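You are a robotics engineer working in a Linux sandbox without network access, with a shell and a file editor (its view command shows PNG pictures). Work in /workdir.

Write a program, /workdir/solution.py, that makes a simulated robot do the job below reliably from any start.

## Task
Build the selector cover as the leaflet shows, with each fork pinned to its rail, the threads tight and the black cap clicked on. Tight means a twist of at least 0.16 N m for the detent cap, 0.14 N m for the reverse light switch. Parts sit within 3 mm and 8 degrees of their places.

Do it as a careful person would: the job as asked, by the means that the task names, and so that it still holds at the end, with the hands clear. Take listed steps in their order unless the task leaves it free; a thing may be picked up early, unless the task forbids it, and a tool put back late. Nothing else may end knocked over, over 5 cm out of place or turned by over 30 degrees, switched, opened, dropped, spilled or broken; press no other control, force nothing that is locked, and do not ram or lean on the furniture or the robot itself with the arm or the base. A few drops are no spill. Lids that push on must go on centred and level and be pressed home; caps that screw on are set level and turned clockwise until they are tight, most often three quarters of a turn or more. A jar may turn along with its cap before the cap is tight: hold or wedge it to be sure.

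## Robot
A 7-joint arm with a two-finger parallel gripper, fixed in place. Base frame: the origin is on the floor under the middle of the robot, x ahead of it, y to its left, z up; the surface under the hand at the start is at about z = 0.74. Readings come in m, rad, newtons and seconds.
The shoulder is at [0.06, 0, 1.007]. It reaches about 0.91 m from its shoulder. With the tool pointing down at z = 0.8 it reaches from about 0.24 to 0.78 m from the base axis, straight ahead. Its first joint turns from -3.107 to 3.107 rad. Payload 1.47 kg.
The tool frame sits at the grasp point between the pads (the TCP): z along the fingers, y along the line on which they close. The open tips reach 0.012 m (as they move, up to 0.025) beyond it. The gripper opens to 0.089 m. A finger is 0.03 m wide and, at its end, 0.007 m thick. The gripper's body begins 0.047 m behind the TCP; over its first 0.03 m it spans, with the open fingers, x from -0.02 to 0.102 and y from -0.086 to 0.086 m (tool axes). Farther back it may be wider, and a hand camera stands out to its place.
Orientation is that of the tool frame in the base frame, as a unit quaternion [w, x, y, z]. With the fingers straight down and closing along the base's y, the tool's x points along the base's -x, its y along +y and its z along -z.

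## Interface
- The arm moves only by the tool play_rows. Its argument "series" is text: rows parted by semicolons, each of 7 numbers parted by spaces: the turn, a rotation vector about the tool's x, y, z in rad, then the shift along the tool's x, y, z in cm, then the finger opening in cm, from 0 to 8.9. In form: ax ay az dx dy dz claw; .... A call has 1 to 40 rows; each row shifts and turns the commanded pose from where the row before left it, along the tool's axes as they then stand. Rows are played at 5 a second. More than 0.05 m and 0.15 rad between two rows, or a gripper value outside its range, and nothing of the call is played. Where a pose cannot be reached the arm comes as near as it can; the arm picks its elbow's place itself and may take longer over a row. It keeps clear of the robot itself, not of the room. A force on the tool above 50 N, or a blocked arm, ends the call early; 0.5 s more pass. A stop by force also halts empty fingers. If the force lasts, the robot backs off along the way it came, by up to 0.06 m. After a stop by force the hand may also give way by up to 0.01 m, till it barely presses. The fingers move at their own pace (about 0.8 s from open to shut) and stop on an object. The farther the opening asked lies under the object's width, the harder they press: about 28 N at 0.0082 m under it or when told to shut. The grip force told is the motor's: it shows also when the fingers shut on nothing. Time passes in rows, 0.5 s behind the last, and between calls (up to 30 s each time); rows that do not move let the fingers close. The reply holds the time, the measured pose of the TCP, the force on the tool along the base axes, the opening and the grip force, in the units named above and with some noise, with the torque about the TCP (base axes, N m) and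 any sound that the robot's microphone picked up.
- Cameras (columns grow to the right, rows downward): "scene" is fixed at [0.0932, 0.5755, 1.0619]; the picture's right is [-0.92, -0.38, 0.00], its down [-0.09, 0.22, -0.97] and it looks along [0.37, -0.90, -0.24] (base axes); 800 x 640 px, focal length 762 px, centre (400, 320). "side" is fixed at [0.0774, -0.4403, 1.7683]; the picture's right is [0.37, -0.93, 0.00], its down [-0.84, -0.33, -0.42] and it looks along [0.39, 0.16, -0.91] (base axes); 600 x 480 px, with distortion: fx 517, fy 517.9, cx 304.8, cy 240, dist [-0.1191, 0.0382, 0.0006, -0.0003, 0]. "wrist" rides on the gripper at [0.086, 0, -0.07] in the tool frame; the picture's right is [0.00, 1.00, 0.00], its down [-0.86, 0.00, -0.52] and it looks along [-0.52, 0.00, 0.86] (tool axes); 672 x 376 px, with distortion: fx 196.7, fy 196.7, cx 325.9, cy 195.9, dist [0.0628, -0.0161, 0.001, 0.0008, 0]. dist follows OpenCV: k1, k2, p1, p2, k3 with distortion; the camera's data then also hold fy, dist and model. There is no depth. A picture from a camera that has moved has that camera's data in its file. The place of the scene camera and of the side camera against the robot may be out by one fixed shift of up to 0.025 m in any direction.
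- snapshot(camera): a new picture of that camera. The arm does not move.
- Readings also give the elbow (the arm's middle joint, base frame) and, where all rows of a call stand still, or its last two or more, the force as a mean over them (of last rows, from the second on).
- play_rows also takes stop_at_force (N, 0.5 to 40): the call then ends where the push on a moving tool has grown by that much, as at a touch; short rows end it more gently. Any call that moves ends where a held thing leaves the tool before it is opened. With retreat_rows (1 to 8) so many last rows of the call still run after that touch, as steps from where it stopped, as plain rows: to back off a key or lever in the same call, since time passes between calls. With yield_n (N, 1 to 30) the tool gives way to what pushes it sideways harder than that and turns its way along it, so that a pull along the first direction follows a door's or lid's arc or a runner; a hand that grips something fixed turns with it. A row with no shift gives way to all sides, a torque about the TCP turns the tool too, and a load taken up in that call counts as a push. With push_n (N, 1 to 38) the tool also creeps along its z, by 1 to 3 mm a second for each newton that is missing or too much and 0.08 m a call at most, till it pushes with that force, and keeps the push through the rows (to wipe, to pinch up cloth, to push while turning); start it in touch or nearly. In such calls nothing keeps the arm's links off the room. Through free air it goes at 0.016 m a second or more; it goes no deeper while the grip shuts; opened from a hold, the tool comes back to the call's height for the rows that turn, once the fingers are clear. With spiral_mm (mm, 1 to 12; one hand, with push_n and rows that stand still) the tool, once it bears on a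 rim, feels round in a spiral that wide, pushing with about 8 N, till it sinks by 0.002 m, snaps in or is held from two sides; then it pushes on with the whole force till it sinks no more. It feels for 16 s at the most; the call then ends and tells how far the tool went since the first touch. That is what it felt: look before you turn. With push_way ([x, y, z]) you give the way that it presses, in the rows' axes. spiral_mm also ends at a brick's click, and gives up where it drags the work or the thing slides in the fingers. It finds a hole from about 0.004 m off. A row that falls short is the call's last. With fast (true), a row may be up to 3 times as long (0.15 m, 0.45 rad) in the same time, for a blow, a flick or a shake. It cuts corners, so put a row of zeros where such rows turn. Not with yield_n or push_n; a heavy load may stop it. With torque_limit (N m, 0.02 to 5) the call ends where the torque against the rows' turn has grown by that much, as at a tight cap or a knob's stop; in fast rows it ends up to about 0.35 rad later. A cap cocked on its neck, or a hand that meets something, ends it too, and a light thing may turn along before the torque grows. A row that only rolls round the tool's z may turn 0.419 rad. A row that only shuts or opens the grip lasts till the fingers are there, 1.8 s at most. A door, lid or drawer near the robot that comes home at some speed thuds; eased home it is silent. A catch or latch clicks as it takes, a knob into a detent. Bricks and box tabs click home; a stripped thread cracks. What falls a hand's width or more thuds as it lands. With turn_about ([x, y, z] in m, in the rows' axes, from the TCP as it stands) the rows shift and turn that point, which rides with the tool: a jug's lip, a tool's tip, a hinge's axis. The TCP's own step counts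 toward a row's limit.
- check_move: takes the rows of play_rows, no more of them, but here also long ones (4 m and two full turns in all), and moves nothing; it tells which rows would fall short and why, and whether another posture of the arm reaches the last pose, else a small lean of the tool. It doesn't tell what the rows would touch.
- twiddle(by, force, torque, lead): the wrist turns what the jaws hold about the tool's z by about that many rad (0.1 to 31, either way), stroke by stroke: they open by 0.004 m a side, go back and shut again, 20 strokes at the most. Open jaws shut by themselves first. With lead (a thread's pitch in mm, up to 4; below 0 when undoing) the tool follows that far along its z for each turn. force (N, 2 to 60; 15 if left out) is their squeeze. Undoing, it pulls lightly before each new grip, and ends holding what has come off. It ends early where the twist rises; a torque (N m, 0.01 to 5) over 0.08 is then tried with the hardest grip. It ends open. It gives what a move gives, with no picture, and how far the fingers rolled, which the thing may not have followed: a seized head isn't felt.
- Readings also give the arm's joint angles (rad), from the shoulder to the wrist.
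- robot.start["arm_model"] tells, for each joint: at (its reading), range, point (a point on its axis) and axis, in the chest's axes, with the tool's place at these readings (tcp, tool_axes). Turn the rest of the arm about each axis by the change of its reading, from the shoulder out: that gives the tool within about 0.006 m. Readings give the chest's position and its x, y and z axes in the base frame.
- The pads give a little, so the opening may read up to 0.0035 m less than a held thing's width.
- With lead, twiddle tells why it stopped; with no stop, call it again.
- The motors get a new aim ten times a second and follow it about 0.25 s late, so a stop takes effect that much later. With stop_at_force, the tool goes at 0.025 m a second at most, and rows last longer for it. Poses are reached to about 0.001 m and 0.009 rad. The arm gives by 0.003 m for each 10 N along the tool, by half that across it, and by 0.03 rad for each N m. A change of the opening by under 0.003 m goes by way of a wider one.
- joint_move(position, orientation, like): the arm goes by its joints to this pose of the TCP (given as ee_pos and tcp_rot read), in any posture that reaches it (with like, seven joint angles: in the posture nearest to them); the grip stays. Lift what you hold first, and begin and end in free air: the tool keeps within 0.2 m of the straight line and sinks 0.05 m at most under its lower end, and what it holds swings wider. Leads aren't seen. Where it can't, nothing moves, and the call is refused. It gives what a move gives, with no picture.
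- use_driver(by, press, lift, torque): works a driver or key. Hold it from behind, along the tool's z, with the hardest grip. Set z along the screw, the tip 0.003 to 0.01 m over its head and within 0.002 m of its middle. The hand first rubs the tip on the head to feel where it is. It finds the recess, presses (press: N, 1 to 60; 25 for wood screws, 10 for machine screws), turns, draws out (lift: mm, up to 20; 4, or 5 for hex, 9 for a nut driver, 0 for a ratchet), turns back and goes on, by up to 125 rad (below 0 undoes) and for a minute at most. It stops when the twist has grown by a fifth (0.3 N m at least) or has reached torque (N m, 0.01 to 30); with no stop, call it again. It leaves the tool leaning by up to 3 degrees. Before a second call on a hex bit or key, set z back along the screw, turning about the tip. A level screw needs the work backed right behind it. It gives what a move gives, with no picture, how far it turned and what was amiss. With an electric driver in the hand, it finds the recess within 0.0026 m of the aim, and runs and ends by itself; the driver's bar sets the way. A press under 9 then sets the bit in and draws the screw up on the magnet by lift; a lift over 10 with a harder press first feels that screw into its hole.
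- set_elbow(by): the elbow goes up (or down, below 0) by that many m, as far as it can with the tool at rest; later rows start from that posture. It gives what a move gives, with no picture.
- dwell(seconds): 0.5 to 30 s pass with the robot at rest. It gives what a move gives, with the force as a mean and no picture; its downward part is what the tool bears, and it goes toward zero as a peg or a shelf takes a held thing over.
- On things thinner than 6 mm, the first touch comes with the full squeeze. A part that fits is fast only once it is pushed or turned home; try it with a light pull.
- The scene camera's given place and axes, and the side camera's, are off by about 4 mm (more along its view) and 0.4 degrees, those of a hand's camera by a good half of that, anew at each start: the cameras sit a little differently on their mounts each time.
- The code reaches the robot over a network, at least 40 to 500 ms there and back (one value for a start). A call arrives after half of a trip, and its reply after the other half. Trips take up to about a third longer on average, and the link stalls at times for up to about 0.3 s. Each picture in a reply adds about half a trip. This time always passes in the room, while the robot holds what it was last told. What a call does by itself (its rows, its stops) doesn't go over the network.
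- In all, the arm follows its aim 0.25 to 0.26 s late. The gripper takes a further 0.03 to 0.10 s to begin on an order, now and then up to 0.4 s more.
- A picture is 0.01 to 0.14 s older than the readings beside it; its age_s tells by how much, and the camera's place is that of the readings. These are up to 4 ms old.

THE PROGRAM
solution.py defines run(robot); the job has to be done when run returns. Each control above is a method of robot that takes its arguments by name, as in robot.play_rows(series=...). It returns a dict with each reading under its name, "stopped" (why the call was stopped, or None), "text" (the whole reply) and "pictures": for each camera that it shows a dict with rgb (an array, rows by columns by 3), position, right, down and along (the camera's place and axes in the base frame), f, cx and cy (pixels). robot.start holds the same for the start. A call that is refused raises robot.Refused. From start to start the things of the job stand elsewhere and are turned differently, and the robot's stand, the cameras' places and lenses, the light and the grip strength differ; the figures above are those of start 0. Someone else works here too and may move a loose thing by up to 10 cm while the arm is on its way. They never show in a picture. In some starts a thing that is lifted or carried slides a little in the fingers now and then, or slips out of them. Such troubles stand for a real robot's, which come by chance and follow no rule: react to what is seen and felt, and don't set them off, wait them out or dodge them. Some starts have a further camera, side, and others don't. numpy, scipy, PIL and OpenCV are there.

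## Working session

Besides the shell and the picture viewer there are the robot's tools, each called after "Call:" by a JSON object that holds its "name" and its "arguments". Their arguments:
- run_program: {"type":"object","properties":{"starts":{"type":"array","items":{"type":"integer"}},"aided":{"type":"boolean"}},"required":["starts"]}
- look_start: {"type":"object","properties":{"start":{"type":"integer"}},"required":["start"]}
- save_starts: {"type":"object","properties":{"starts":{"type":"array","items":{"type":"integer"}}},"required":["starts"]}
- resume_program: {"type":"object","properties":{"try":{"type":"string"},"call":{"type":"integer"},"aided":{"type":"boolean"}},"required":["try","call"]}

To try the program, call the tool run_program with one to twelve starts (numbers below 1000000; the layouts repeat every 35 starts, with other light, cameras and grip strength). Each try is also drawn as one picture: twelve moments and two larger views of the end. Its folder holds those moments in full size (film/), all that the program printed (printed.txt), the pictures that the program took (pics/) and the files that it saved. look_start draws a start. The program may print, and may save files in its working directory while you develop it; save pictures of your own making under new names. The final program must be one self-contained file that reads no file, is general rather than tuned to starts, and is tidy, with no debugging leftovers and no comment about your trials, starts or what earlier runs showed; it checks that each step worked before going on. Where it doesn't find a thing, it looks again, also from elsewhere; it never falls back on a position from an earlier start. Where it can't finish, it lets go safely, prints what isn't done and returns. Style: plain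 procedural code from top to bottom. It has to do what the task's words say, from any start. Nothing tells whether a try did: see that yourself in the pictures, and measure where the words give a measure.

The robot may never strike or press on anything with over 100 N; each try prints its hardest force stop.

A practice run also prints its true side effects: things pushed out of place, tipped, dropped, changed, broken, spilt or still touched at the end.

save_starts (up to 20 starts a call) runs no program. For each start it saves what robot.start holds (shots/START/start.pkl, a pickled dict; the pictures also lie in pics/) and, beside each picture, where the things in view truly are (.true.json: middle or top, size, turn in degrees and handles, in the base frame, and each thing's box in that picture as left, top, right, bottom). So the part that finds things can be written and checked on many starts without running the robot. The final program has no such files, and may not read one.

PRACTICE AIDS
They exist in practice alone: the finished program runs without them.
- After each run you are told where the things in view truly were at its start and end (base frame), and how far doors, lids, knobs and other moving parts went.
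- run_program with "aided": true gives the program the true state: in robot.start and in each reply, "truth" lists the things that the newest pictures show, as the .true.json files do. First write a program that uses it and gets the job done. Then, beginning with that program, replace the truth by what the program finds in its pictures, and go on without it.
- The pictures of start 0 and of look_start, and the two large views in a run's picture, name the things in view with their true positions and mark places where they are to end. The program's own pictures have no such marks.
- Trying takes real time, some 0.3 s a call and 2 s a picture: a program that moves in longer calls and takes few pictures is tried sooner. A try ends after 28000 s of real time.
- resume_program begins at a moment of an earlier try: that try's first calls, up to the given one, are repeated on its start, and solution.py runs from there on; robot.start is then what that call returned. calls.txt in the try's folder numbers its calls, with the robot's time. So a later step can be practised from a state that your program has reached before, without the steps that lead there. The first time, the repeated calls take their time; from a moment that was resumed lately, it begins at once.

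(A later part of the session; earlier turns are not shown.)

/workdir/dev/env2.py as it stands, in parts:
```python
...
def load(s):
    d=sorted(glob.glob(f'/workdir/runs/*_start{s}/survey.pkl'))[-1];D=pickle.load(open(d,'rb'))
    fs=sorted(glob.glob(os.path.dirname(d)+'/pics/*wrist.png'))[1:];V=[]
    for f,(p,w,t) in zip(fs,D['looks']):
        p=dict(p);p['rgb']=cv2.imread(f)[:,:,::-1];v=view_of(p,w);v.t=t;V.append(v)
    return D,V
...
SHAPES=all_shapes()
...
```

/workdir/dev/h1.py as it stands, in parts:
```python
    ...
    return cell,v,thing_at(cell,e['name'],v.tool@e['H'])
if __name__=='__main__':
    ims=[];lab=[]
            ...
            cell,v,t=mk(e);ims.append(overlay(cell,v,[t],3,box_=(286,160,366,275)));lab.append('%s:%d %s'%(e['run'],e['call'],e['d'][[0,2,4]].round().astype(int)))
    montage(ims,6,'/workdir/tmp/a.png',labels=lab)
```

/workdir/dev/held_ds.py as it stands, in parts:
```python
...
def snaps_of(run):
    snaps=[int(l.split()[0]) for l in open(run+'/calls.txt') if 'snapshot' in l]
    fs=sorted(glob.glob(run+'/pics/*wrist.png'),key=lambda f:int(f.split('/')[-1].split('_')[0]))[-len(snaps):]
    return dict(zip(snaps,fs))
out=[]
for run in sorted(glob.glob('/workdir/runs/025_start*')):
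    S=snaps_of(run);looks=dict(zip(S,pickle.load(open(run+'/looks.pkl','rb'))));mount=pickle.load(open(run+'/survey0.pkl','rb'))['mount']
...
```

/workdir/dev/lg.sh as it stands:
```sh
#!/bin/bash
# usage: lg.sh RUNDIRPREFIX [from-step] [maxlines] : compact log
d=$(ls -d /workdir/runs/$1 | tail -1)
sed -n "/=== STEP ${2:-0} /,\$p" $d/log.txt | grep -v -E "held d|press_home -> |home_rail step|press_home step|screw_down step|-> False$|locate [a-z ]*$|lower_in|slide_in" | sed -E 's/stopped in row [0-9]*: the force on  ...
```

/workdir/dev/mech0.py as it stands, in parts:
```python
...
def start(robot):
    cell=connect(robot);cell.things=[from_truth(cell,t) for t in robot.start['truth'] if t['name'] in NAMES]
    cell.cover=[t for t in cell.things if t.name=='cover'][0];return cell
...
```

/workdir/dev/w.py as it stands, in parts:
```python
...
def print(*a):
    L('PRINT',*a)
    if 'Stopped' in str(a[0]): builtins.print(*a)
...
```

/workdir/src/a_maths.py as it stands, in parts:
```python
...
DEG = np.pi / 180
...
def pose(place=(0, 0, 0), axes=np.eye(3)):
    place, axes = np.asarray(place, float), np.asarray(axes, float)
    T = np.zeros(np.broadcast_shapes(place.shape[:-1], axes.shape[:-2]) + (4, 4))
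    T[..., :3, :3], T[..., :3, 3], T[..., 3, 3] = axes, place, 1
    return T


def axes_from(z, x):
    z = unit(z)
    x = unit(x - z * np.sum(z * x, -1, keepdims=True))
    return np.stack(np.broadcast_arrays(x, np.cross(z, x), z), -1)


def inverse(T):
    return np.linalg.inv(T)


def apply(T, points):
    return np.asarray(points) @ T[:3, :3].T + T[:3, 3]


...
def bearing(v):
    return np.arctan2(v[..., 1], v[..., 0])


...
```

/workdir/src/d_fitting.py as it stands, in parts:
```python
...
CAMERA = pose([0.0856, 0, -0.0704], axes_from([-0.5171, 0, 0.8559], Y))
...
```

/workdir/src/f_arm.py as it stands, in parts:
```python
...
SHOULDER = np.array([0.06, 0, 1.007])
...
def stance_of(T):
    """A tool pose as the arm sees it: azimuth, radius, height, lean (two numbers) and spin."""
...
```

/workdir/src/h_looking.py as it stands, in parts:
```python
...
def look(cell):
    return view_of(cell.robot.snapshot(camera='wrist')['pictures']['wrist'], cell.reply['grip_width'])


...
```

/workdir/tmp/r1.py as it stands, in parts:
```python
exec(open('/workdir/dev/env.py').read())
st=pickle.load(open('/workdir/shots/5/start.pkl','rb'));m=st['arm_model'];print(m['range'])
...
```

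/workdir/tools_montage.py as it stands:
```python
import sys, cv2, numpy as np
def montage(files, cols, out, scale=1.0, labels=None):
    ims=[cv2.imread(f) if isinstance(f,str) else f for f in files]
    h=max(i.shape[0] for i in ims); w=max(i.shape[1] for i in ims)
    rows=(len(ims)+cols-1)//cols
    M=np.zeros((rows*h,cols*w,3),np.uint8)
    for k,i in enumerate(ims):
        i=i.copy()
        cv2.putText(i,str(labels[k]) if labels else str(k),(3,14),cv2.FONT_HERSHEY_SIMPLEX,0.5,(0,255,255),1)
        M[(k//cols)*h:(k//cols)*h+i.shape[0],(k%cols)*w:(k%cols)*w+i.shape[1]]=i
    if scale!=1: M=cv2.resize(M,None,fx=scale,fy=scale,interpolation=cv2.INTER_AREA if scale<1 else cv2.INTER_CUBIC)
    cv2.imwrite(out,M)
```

```bash
cd /workdir; python - <<'E'
import sys,glob,cv2,numpy as np
sys.path.insert(0,'/workdir')
from tools_montage import montage
def pic(r,c):
    run='/workdir/runs/'+r.replace('_','_start')
    snaps=[int(l.split()[0]) for l in open(run+'/calls.txt') if 'snapshot' in l]
    fs=sorted(glob.glob(run+'/pics/*wrist.png'),key=lambda f:int(f.split('/')[-1].split('_')[0]))[-len(snaps):]
    k=max(i for i,x in enumerate(snaps) if x<=c);return cv2.imread(fs[k]),snaps[k]
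ims=[];lab=[]
for r,c in [('027_8',176),('027_8',191),('027_8',302),('027_8',320),('027_15',133),('027_15',145),('027_9',258),('027_9',264),('027_9',275)]:
    im,k=pic(r,c);ims.append(cv2.resize(im,None,fx=0.8,fy=0.8,interpolation=cv2.INTER_AREA));lab.append('%s:%d'%(r,k))
montage(ims,3,'/workdir/tmp/a.png',labels=lab)
E
cat > dev/p.py <<'E'
# p.py run_start:call[z] ... : snapshots (z = zoom on the middle)
import sys,glob,cv2,numpy as np
sys.path.insert(0,'/workdir')
from tools_montage import montage
def pic(r,c):
    run='/workdir/runs/'+r.replace('_','_start')
    snaps=[int(l.split()[0]) for l in open(run+'/calls.txt') if 'snapshot' in l]
    fs=sorted(glob.glob(run+'/pics/*wrist.png'),key=lambda f:int(f.split('/')[-1].split('_')[0]))[-len(snaps):]
    snaps=snaps[-len(fs):]
    k=max(i for i,x in enumerate(snaps) if x<=c);return cv2.imread(fs[k]),snaps[k]
if __name__=='__main__':
    ims=[];lab=[]
    for a in sys.argv[1:]:
        if ':' in a: r,a=a.split(':')
        im,k=pic(r,int(a.rstrip('z')))
        ims.append(cv2.resize(im[120:270,192:460],(538,301),interpolation=cv2.INTER_CUBIC) if a.endswith('z') else cv2.resize(im,(538,301),interpolation=cv2.INTER_AREA));lab.append('%s:%d'%(r,k))
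    montage(ims,3,'/workdir/tmp/a.png',labels=lab)
E
```

```text
(no output)
```

View /workdir/tmp/a.png

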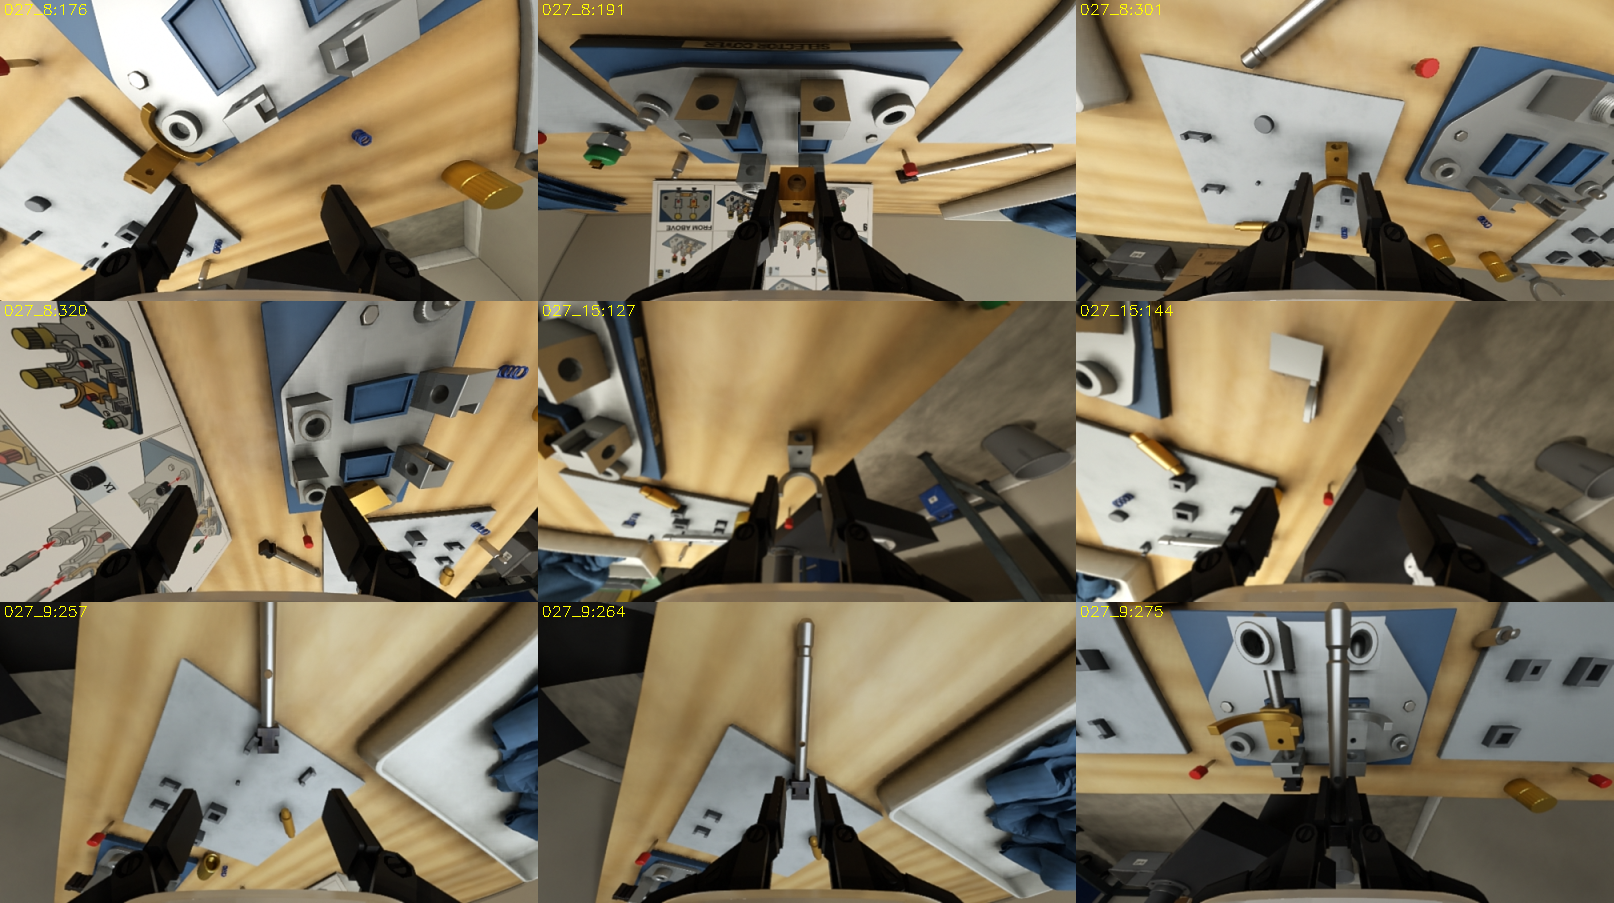

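```bash
cd /workdir; sed -n '306,311p' runs/027_start8/calls.txt; sed -n '137,140p' runs/027_start15/calls.txt; bash dev/lg.sh 027_start14 7 90 | grep -v -E "feel ->|STOP force|pick_up$"; python dev/p.py 027_8:309 315 317 027_14:520 532 662 670z 677z 720
```

```text
306 464.6 s play_rows
307 466.2 s play_rows
308 472.1 s play_rows
309 472.1 s snapshot
310 472.9 s play_rows
311 474.1 s play_rows
137 243.6 s play_rows
138 244.5 s joint_move
139 246.6 s play_rows
140 246.8 s snapshot
511 861 131 === STEP 7 plunger
517 872 132 locate -> <plunger [742 70 739.] tilt 1 m0.60>
517 872 133 next_move -> <plan c0.3 lift 0.5 hold [0 0 43.07] r[158.04 86.15 0 ]>
524 884 133 shut_on -> w 12.0 f 24 F [-0.2, -0.8, 0.0]
526 886 133 HEARD ['stopped in row 11: the held thing left the tool; the commanded pose is now the measured one']
526 889 133 PRINT plunger: the plunger slipped out of the fingers
526 889 133 recover
548 918 140 locate -> <plunger [568 173 748.] tilt 1 m0.49>
548 918 141 next_move -> <plan c0.3 lift 0.5 hold [-0 0 43.07] r[10.4 179.7 0 ]>
552 930 141 shut_on -> w 12.1 f 19 F [-0.6, -0.2, -0.6]
565 947 142 wiggle -> True n1 [[-33.5, 49.8, 93.4, 1.0, 1.2, -0.8]]
574 959 142 inspect -> [-0.14 1.08 -0.73] r[3.02 0.2 -36.73]
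574 959 142 === STEP 8 plunger
598 990 149 survey 0.4000
651 1052 178 survey -> missing ['spring'] leads 117 mem 293
657 1086 178 locate -> <plunger [683 225 755.] tilt 86 m0.49>
657 1086 184 next_move -> <plan c6.3 lift 4.3 hold [14.92 -0 34.57] r[-85.13 -94.53 49.15]>
663 1104 184 shut_on -> w 12.0 f 21 F [0.0, 0.2, 1.1]
670 1113 185 PRINT plunger: the plunger has swung between the fingers
670 1113 185 recover
671 1115 185 put_aside
671 1115 186 set_down <plan c1.6 lift 2.6 hold [12.33 0.02 39.29] r[-95.16 -105.66 38.82]>
693 1150 186 wiggle -> True n10 [[57.8, -222.9, 61.0, -1.3, 0.2, -0.1]]
704 1167 188 locate -> <plunger [237 549 786.] tilt 161 m0.40>
704 1167 193 next_move -> <plan c10.6 lift 0.5 hold [-17 -0 7.71] r[-39.14 10.28 -146.08]>
711 1185 193 shut_on -> w 11.9 f 23 F [-0.1, -0.8, -0.2]
712 1187 193 set_down <plan c10.6 lift 0.5 hold [-17 -0 7.71] r[-39.14 10.28 -146.08]>
713 1187 193 HEARD ['heard: thud']
715 1192 193 HEARD ['stopped in row 1: the held thing left the tool; the commanded pose is now the measured one']
715 1193 193 PRINT plunger: the plunger slipped out of the fingers
715 1193 193 recover
725 1205 195 locate -> <plunger [585 233 753.] tilt 92 m0.57>
725 1205 196 next_move -> <plan cinf lift 0.5 hold [0 0 43.07] r[128.32 126.23 0 ]>
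725 1205 196 PRINT plunger: there is no way to grip the plunger
725 1205 196 recover
733 1216 197 locate -> <plunger [586 233 753.] tilt 92 m0.60>
733 1216 202 next_move -> <plan c12.1 lift 0.0 hold [-0.69 0 34.38] r[-101.45 -100.37 42.02]>
736 1233 202 shut_on -> w 11.7 f 23 F [-0.1, -0.5, 1.2]
737 1234 202 set_down <plan c12.1 lift 0.0 hold [-0.69 0 34.38] r[-101.45 -100.37 42.02]>
756 1259 203 locate -> <plunger [595 238 756.] tilt 90 m0.68>
756 1259 205 next_move -> <plan c3.9 lift 1.9 hold [-0.5 0 41.49] r[-110.73 -110.13 29.67]>
760 1269 205 shut_on -> w 12.1 f 23 F [-0.4, 0.4, -0.5]
777 1295 205 wiggle -> True n6 [[30.0, 28.9, 86.1, -0.7, 3.7, 0.1]]
786 1307 206 inspect -> [0.73 -0.04 -0.57] r[-2.13 0.58 168.58]
786 1307 206 === STEP 9 spring
792 1314 207 locate -> <spring [277 385 739.] tilt 2 m0.62>
792 1314 209 next_move -> <plan c0.2 lift 0.0 hold [0 0 28.03] r[156.39 89.12 0 ]>
799 1328 209 shut_on -> w 10.4 f 23 F [0.1, 0.1, 1.3]
806 1335 209 PRINT spring: the spring has swung between the fingers
806 1335 209 recover
807 1336 209 put_aside
807 1336 210 set_down <plan c1.2 lift 3.0 hold [-4.34 0.02 28.03] r[139.14 79.29 38.73]>
828 1364 212 locate -> <spring [403 201 744.] tilt 88 m0.57>
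828 1364 213 next_move -> <plan c3.3 lift 0.0 hold [-6.34 -0 27.18] r[-112.31 -91.34 46.52]>
832 1378 213 shut_on -> w 10.5 f 20 F [-0.1, 0.2, -0.4]
854 1408 214 inspect -> [-1.24 0.69 -0.89] r[-0.23 1.52 5.71]
854 1408 214 === STEP 10 spring
872 1435 218 survey 0.4000
925 1497 242 survey -> missing ['spring'] leads 117 mem 299
943 1546 244 survey 0.8000
993 1606 265 survey -> missing ['spring'] leads 115 mem 299
1006 1645 267 PRINT spring: no spring is in sight
1006 1645 267 recover
1008 1648 267 survey 0.4000
```

View /workdir/tmp/a.png

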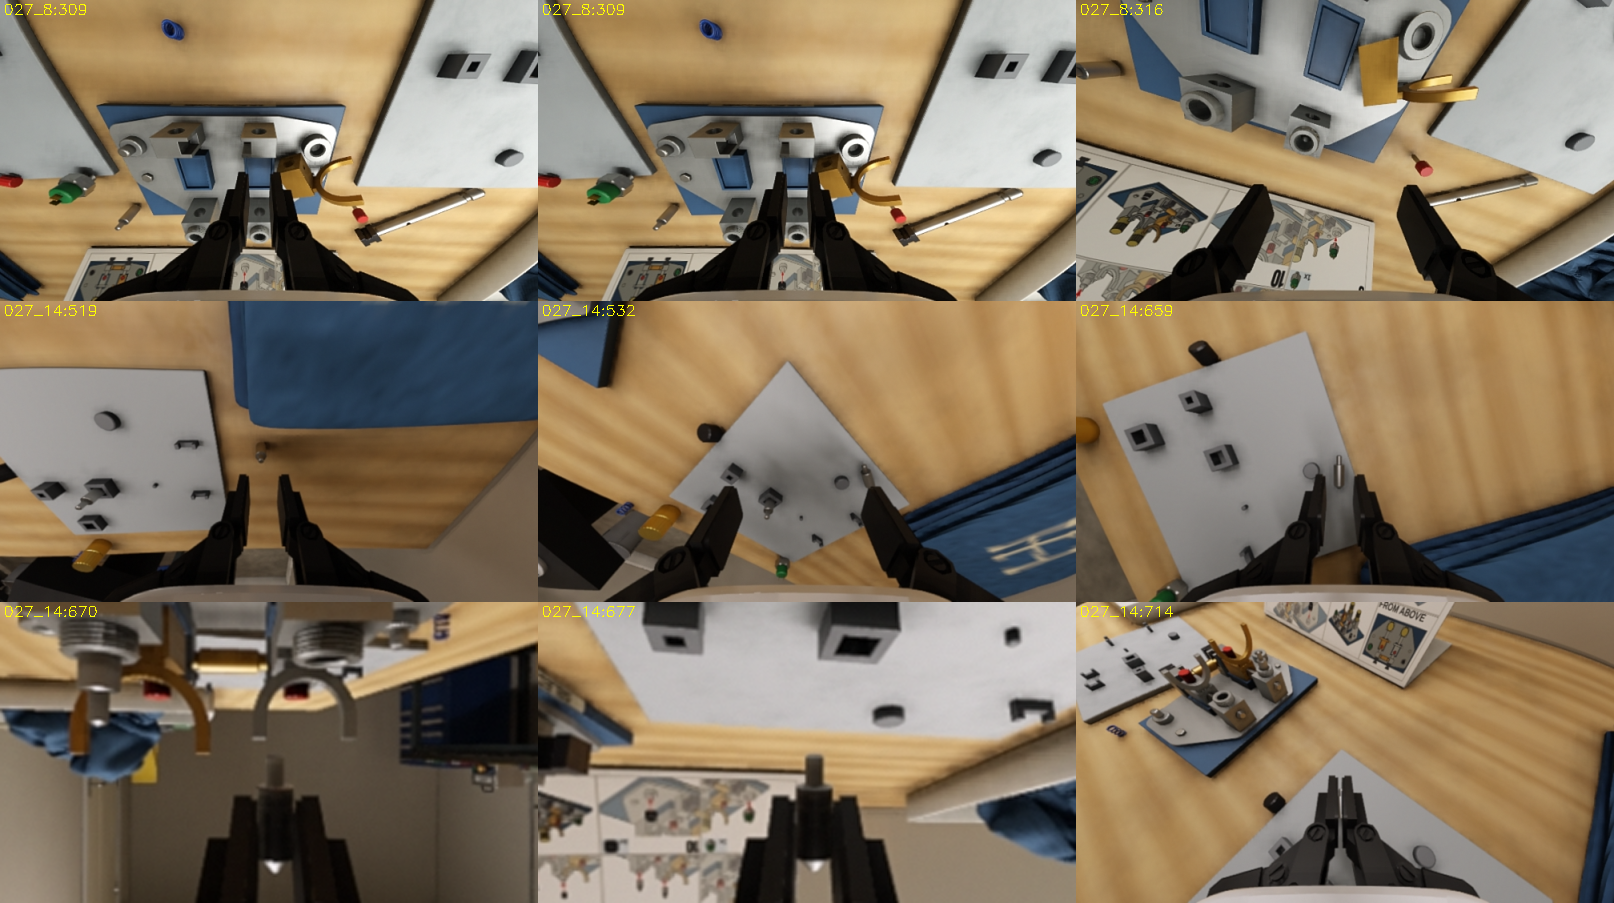

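```bash
cd /workdir; sed -n '400,411p' runs/027_start4/calls.txt | tr '\n' ';'; echo; bash dev/lg.sh 027_start11 2 24; bash dev/lg.sh 027_start15 5 50 | grep -v -E "REFUSED|STOP force|pick_up$" | head -30; python dev/p.py 027_4:395 408 410 027_11:206 208 222 027_15:430 440 452
```

```text
400 687.1 s play_rows;401 693.1 s play_rows;402 694.4 s play_rows;403 695.8 s play_rows;404 697.4 s play_rows;405 699.6 s joint_move;406 702.1 s play_rows;407 702.3 s snapshot;408 703.8 s joint_move;409 705.9 s play_rows;410 706.2 s snapshot;411 708.0 s play_rows;
185 326 92 === STEP 2 rail
185 326 92 clear_corridor [558 -209 780.] tilt 0
197 343 94 locate -> <rail [344 -622 759.] tilt 179 m0.46>
197 343 95 next_move -> <plan c0.3 lift 0.0 hold [23 -0 20.07] r[-0.4 0.4 90 ]>
197 343 95 pick_up
201 353 95 shut_on -> w 11.5 f 18 F [0.4, 0.4, 0.0]
208 364 97 PRINT rail: the cover is not where it was
208 364 97 recover
209 367 97 refind_cover
222 390 101 put_aside
222 390 101 set_down <plan c0.0 lift 0.0 hold [22.3 0.02 20.36] r[-0.68 0.07 89.98]>
232 406 101 STOP force F [0.6, 0.1, -3.0] left 3.0
232 406 101 feel -> True tool [-140.32 -335.67 29.3 ] F [-0.61 -0.03 -3 ]
234 409 102 clear_corridor [558 -209 780.] tilt 0
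248 428 103 locate -> <rail [274 135 750.] tilt 6 m0.53>
248 428 104 next_move -> <plan c0.7 lift 0.0 hold [22.39 -0 22.73] r[-118.75 118.27 -13.78]>
248 428 104 pick_up
255 444 104 shut_on -> w 11.5 f 16 F [-0.4, 0.4, -0.2]
267 473 106 feel -> False tool [-33.56 -82.01 57.4 ] F [-0.31 0.74 -3.4 ]
273 482 107 PRINT rail: the cover is not where it was
273 482 107 recover
275 486 107 refind_cover
292 510 111 PRINT rail: the cover is not where it was
292 510 111 recover
396 662 126 === STEP 5 pin
402 669 127 locate -> <pin [148 266 740.] tilt 1 m0.53>
402 669 128 next_move -> <plan c0.6 lift 0.0 hold [-0 0 49.39] r[2.62 179.98 0 ]>
409 681 128 shut_on -> w 13.2 f 20 F [-0.7, 0.2, -0.4]
417 691 128 PRINT pin: the pin has swung between the fingers
417 691 128 recover
418 692 128 put_aside
418 692 129 set_down <plan c0.2 lift 0.0 hold [-11.56 0.01 48.17] r[2.29 157.69 0.46]>
430 708 130 feel -> True tool [171.88 -108.34 68.8 ] F [0.4 0.4 0.8]
432 711 130 wiggle -> True n2 [[171.8, -108.1, 65.3, 1.2, -0.2, 1.4]]
433 714 130 feel -> False tool [171.48 -107.14 57.7 ] F [2.6 -0.5 3 ]
449 734 132 survey 0.4000
458 747 132 STOP out of reach F [-0.4, 0.1, 0.6] left 94.7
462 751 132 STOP out of reach F [1.8, -0.3, -0.2] left 149.0
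515 809 158 survey -> missing ['pin'] leads 107 mem 302
521 841 159 survey 0.8000
526 850 160 STOP out of reach F [0.0, 0.2, 0.4] left 10.2
530 853 160 STOP out of reach F [1.3, 0.5, 0.6] left 191.1
534 856 160 STOP out of reach F [-0.5, 0.5, -0.3] left 113.4
581 910 190 survey -> missing ['pin'] leads 105 mem 302
587 946 192 PRINT pin: no pin is in sight
587 946 192 recover
589 950 192 survey 0.4000
596 959 192 STOP out of reach F [0.1, -0.2, -0.2] left 84.6
600 962 192 STOP out of reach F [0.3, 0.1, -0.9] left 151.3
653 1022 217 survey -> missing ['pin'] leads 103 mem 303
678 1078 223 survey 0.8000
683 1086 223 STOP out of reach F [0.1, 0.0, 0.2] left 10.3
687 1090 223 STOP out of reach F [-0.4, 0.2, -0.1] left 201.6
691 1092 223 STOP out of reach F [-0.5, -0.5, -0.4] left 81.0
```

View /workdir/tmp/a.png

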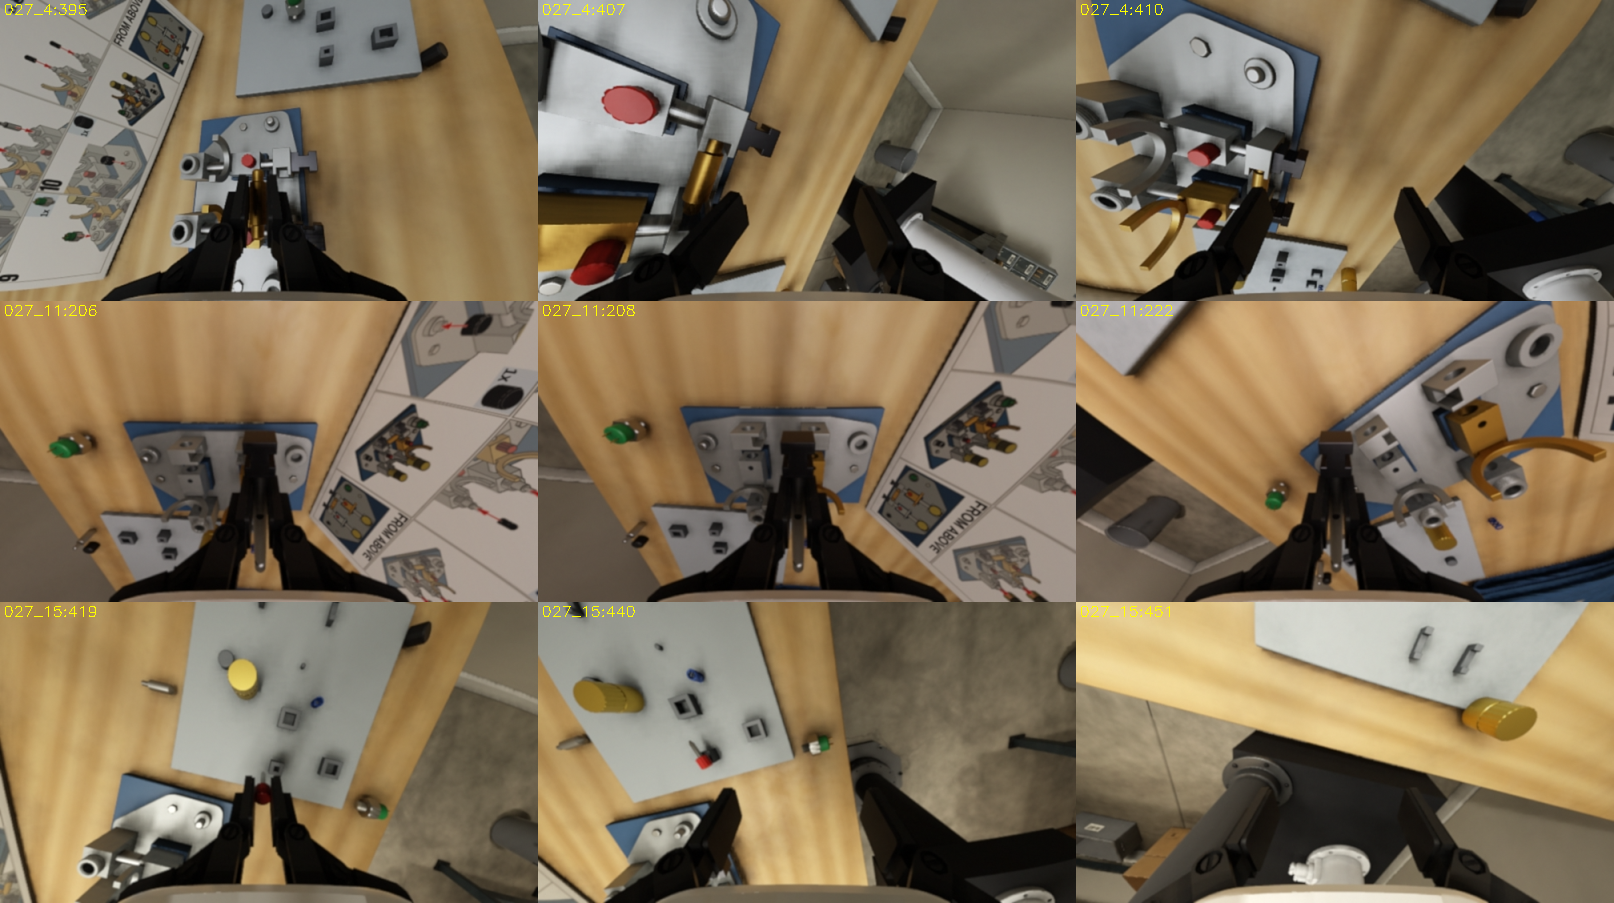

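```bash
cd /workdir; sed -n '262,268p' runs/027_start10/log.txt | cut -c1-150; grep -m3 -A2 "locate -> <breather" runs/027_start12/log.txt | cut -c1-140 | head -4; grep -A1 "locate -> <switch" runs/027_start13/log.txt | cut -c1-140 | head -4;  bash dev/lg.sh 027_start10 3 22 | grep -v -E "STOP force|pick_up$"; python dev/p.py 027_10:1597 1600 310 027_12:921 923 027_13:1059 1061 027_10:335z 027_14:900
```

```text
1460 2822 408   survey 0.4000
1516 2910 426   survey -> missing ['spring'] leads 108 mem 301
1544 2981 433   survey 0.8000
1597 3063 454   survey -> missing ['spring'] leads 105 mem 301
1598 3085 454   STOP stopped in row 3: the force on the tool passed its limit at  F [-0.4, 0.0, 0.1] left 259.2
1626 3135 460  PRINT spring: no spring is in sight
1626 3135 460  recover
923 1529 115  locate -> <breather [605. 104. 754.] tilt 178 m0.62>
923 1529 118  next_move -> <plan cinf lift 0.0 hold [ 0.   -0.   28.14] r[170.77  56.91   0.  ]>
923 1529 118  PRINT breather: there is no way to grip the breather
--
1061 1617 163  locate -> <switch [803. 144. 754.] tilt 94 m0.50>
1061 1617 168  next_move -> <plan cinf lift 0.0 hold [-0.    0.   37.07] r[  0. 180.   0.]>
--
1070 1633 168  locate -> <switch [803. 144. 753.] tilt 94 m0.51>
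267 538 85 === STEP 3 rail
267 538 85 clear_corridor [372 393 780.] tilt 0
284 572 91 shut_on -> w 12.7 f 20 F [0.0, 0.2, 0.6]
285 574 91 set_down <plan c0.0 lift 0.0 hold [0 0 47.39] r[125.74 128.8 0 ]>
294 594 91 feel -> True tool [167.57 -80.03 57.3 ] F [-0 0 0.6]
312 633 97 shut_on -> w 12.2 f 20 F [0.2, 0.7, -0.1]
313 635 97 set_down <plan c0.0 lift 0.0 hold [0 -0 41.07] r[176.52 -35.2 0 ]>
323 651 97 feel -> True tool [-272.75 -79.67 63.9 ] F [0.71 -0.42 0.9 ]
338 678 97 wiggle -> False n15 [[-272.3, -81.8, 63.8, 1.2, 1.9, 2.4]]
338 678 97 PRINT rail: the plunger does not go into its socket
338 678 97 recover
339 680 97 put_aside
339 680 98 set_down <plan c0.0 lift 0.0 hold [-0.19 -0.04 41.38] r[176.5 -35.2 -0.04]>
353 702 98 feel -> True tool [-272.04 -80.09 63.8 ] F [-0.5 0.49 1.1 ]
368 728 98 wiggle -> False n15 [[-270.6, -80.0, 63.7, 0.2, 0.2, 3.0]]
368 728 98 PRINT rail: the plunger does not go into its socket
368 728 98 recover
```

View /workdir/tmp/a.png

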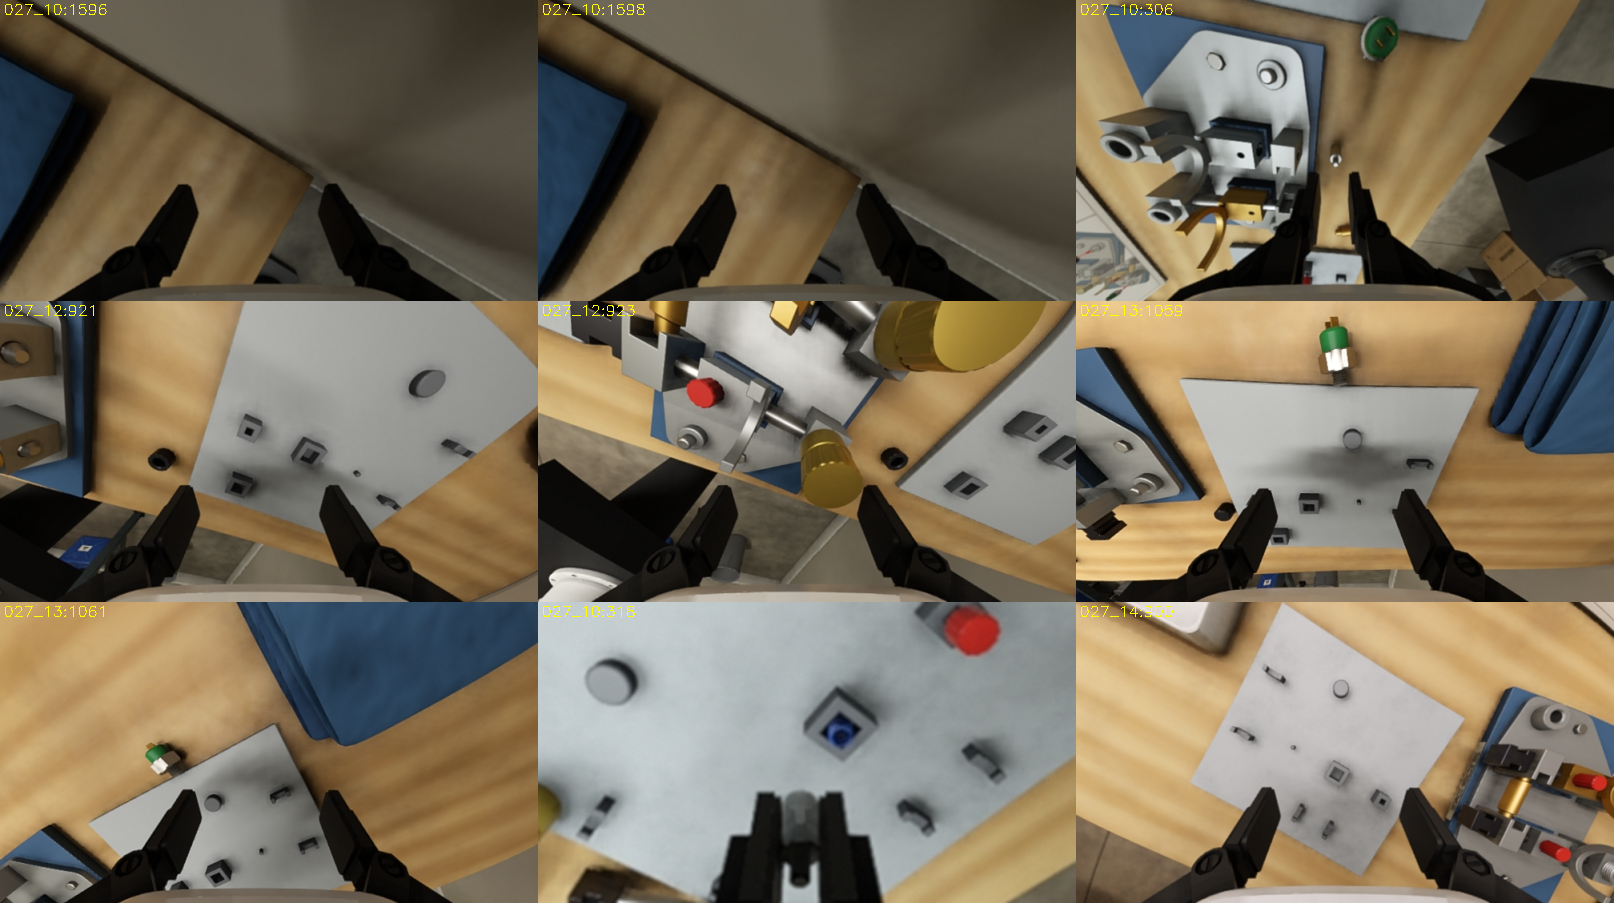

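```bash
cd /workdir; cat tools_truth.py | head -30; cat > tmp/g1.py <<'E'
exec(open('/workdir/dev/env2.py').read())
import gzip
def undump(name,shapes=SHAPES):
    class Un(pickle.Unpickler):
        def persistent_load(s,n): return shapes[n]
    return Un(gzip.open(name)).load()
for s in (10,15,14,4,11):
    D=undump(f'/workdir/runs/027_start{s}/state0.gz');c=D['cell'];B=inverse(c['bench'])
    st=pickle.load(open(f'/workdir/shots/{s}/start.pkl','rb'))
    print(s,'shoulder',apply(B,SHOULDER).round(2),'cover',apply(B,c['cover'].pose[:3,3]).round(2),'leaflet',apply(B,c['large'][1].pose[:3,3]).round(2),{k:np.round(v['position'],2).tolist() for k,v in st['pictures'].items() if k!='wrist'},'bench yaw %.0f'%(bearing(c['bench'][:3,1])/DEG))
    if s==10:
        L=pickle.load(open(f'/workdir/runs/027_start{s}/looks.pkl','rb'));snaps=[int(l.split()[0]) for l in open(f'/workdir/runs/027_start{s}/calls.txt') if 'snapshot' in l]
        for cc,l in zip(snaps,L):
            if 1592<cc<1604: print(cc,apply(B,np.array(l[0]['position'])).round(3),(np.array(l[0]['along'])@c['bench'][:3,:3]).round(2))
    if s==15:
        L=pickle.load(open(f'/workdir/runs/027_start{s}/looks.pkl','rb'));snaps=[int(l.split()[0]) for l in open(f'/workdir/runs/027_start{s}/calls.txt') if 'snapshot' in l]
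        for cc,l in zip(snaps,L):
            if cc<20 or 452<cc<466 or 522<cc<538:
                p=l[0];T=pose(p['position'],axes_from(np.array(p['along']),np.array(p['right'])))@inverse(CAMERA);print(cc,stance_of(T).round(2),end=' ')
E
python tmp/g1.py; grep -E "STOP out|REFUSED" runs/027_start15/log.txt | head -8 | cut -c1-90
```

```text
import json, glob, numpy as np
def truth(i):
    out=[]
    for c in ('scene','wrist','side'):
        try: t=json.load(open(f'shots/{i}/pics/000_{c}.true.json'))['things']
        except FileNotFoundError: continue
        for x in t:
            if not any(y['name']==x['name'] and np.allclose(y['centre'],x['centre'],atol=2e-3) for y in out): out.append(x)
    return out
10 shoulder [ 0.11 -0.31  0.27] cover [ 0.02  0.26 -0.  ] leaflet [-0.09  0.45  0.  ] {'scene': [-0.51, 0.6, 1.25], 'side': [0.22, 0.27, 1.82]} bench yaw 45
1594 [0.648 0.206 0.2  ] [-0.  0. -1.]
1596 [0.746 0.075 0.201] [ 0.01 -0.   -1.  ]
1598 [0.746 0.086 0.203] [-0.01  0.01 -1.  ]
1602 [0.526 0.418 0.201] [-0.03 -0.29 -0.96]
15 shoulder [-0.23 -0.25  0.27] cover [ 0.01  0.28 -0.  ] leaflet [0.05 0.49 0.  ] {'scene': [-0.53, 0.82, 1.07], 'side': [0.03, 0.16, 1.75]} bench yaw 91
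3 [ 0.8   0.44  1.09 -0.   -0.55 -0.  ] 5 [ 0.07  0.44  1.09  0.   -0.55 -0.  ] 7 [ 1.18  0.44  1.09 -0.   -0.55 -0.  ] 10 [ 1.73  0.44  1.09 -0.   -0.55 -0.  ] 12 [ 2.13  0.44  1.09  0.   -0.55  0.  ] 15 [ 1.14  0.65  0.83  0.01  0.   -2.04] 19 [ 1.18  0.48  0.83  0.   -0.   -0.  ] 454 [ 1.98  0.26  0.84 -0.   -0.   -0.  ] 457 [ 2.1   0.3   0.84 -0.   -0.06 -0.01] 460 [ 2.07  0.4   0.84  0.   -0.25 -0.  ] 463 [ 1.69  0.4   0.84  0.01 -0.25  0.  ] 523 [ 2.11  0.29  0.84  0.   -0.04 -0.  ] 526 [ 1.84  0.4   0.84 -0.   -0.25  0.  ] 530 [ 1.48  0.4   0.84 -0.   -0.25 -0.  ] 532 [ 1.1   0.4   0.84  0.   -0.25 -0.  ] 534 [ 0.74  0.39  0.84  0.   -0.25  0.  ] 537 [ 0.55  0.56  0.84 -0.   -0.45  0.  ] 14 shoulder [ 0.04 -0.32  0.27] cover [-0.04  0.25 -0.  ] leaflet [-0.07  0.46  0.  ] {'scene': [-0.47, 0.7, 1.13], 'side': [0.25, 0.26, 1.87]} bench yaw 41
4 shoulder [-0.13 -0.36  0.27] cover [0.01 0.29 0.  ] leaflet [ 0.09  0.44 -0.  ] {'scene': [-0.33, 0.48, 1.08], 'side': [0.47, 0.08, 1.79]} bench yaw 45
11 shoulder [-0.24 -0.18  0.27] cover [0.05 0.28 0.  ] leaflet [-0.08  0.44  0.  ] {'scene': [0.24, 0.58, 1.13], 'side': [0.21, -0.53, 1.74]} bench yaw 1
11 23 4   STOP out of reach F [0.3, 0.1, -0.8] left 61.4
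14 35 15   REFUSED joint_move it found no way there; nothing moved
35 74 17   STOP out of reach F [-0.6, 0.5, 0.4] left 42.9
38 75 17   REFUSED joint_move it found no way there; nothing moved
39 77 17   STOP out of reach F [-0.7, -0.7, -0.1] left 95.9
42 78 18   REFUSED joint_move it found no way there; nothing moved
70 111 18   REFUSED joint_move it found no way there; nothing moved
73 113 18   REFUSED joint_move it found no way there; nothing moved
```

```bash
cd /workdir; python - <<'E'
import cv2,glob,sys
sys.path.insert(0,'/workdir')
from tools_montage import montage
ims=[cv2.resize(cv2.imread(f),(533,427)) for s in (15,10,17) for f in sorted(glob.glob(f'shots/{s}/pics/*s[ci]*.png'))[:2]]
lab=[f[6:] for s in (15,10,17) for f in sorted(glob.glob(f'shots/{s}/pics/*s[ci]*.png'))[:2]]
montage(ims,3,'tmp/a.png',labels=lab)
E
```

```text
(no output)
```

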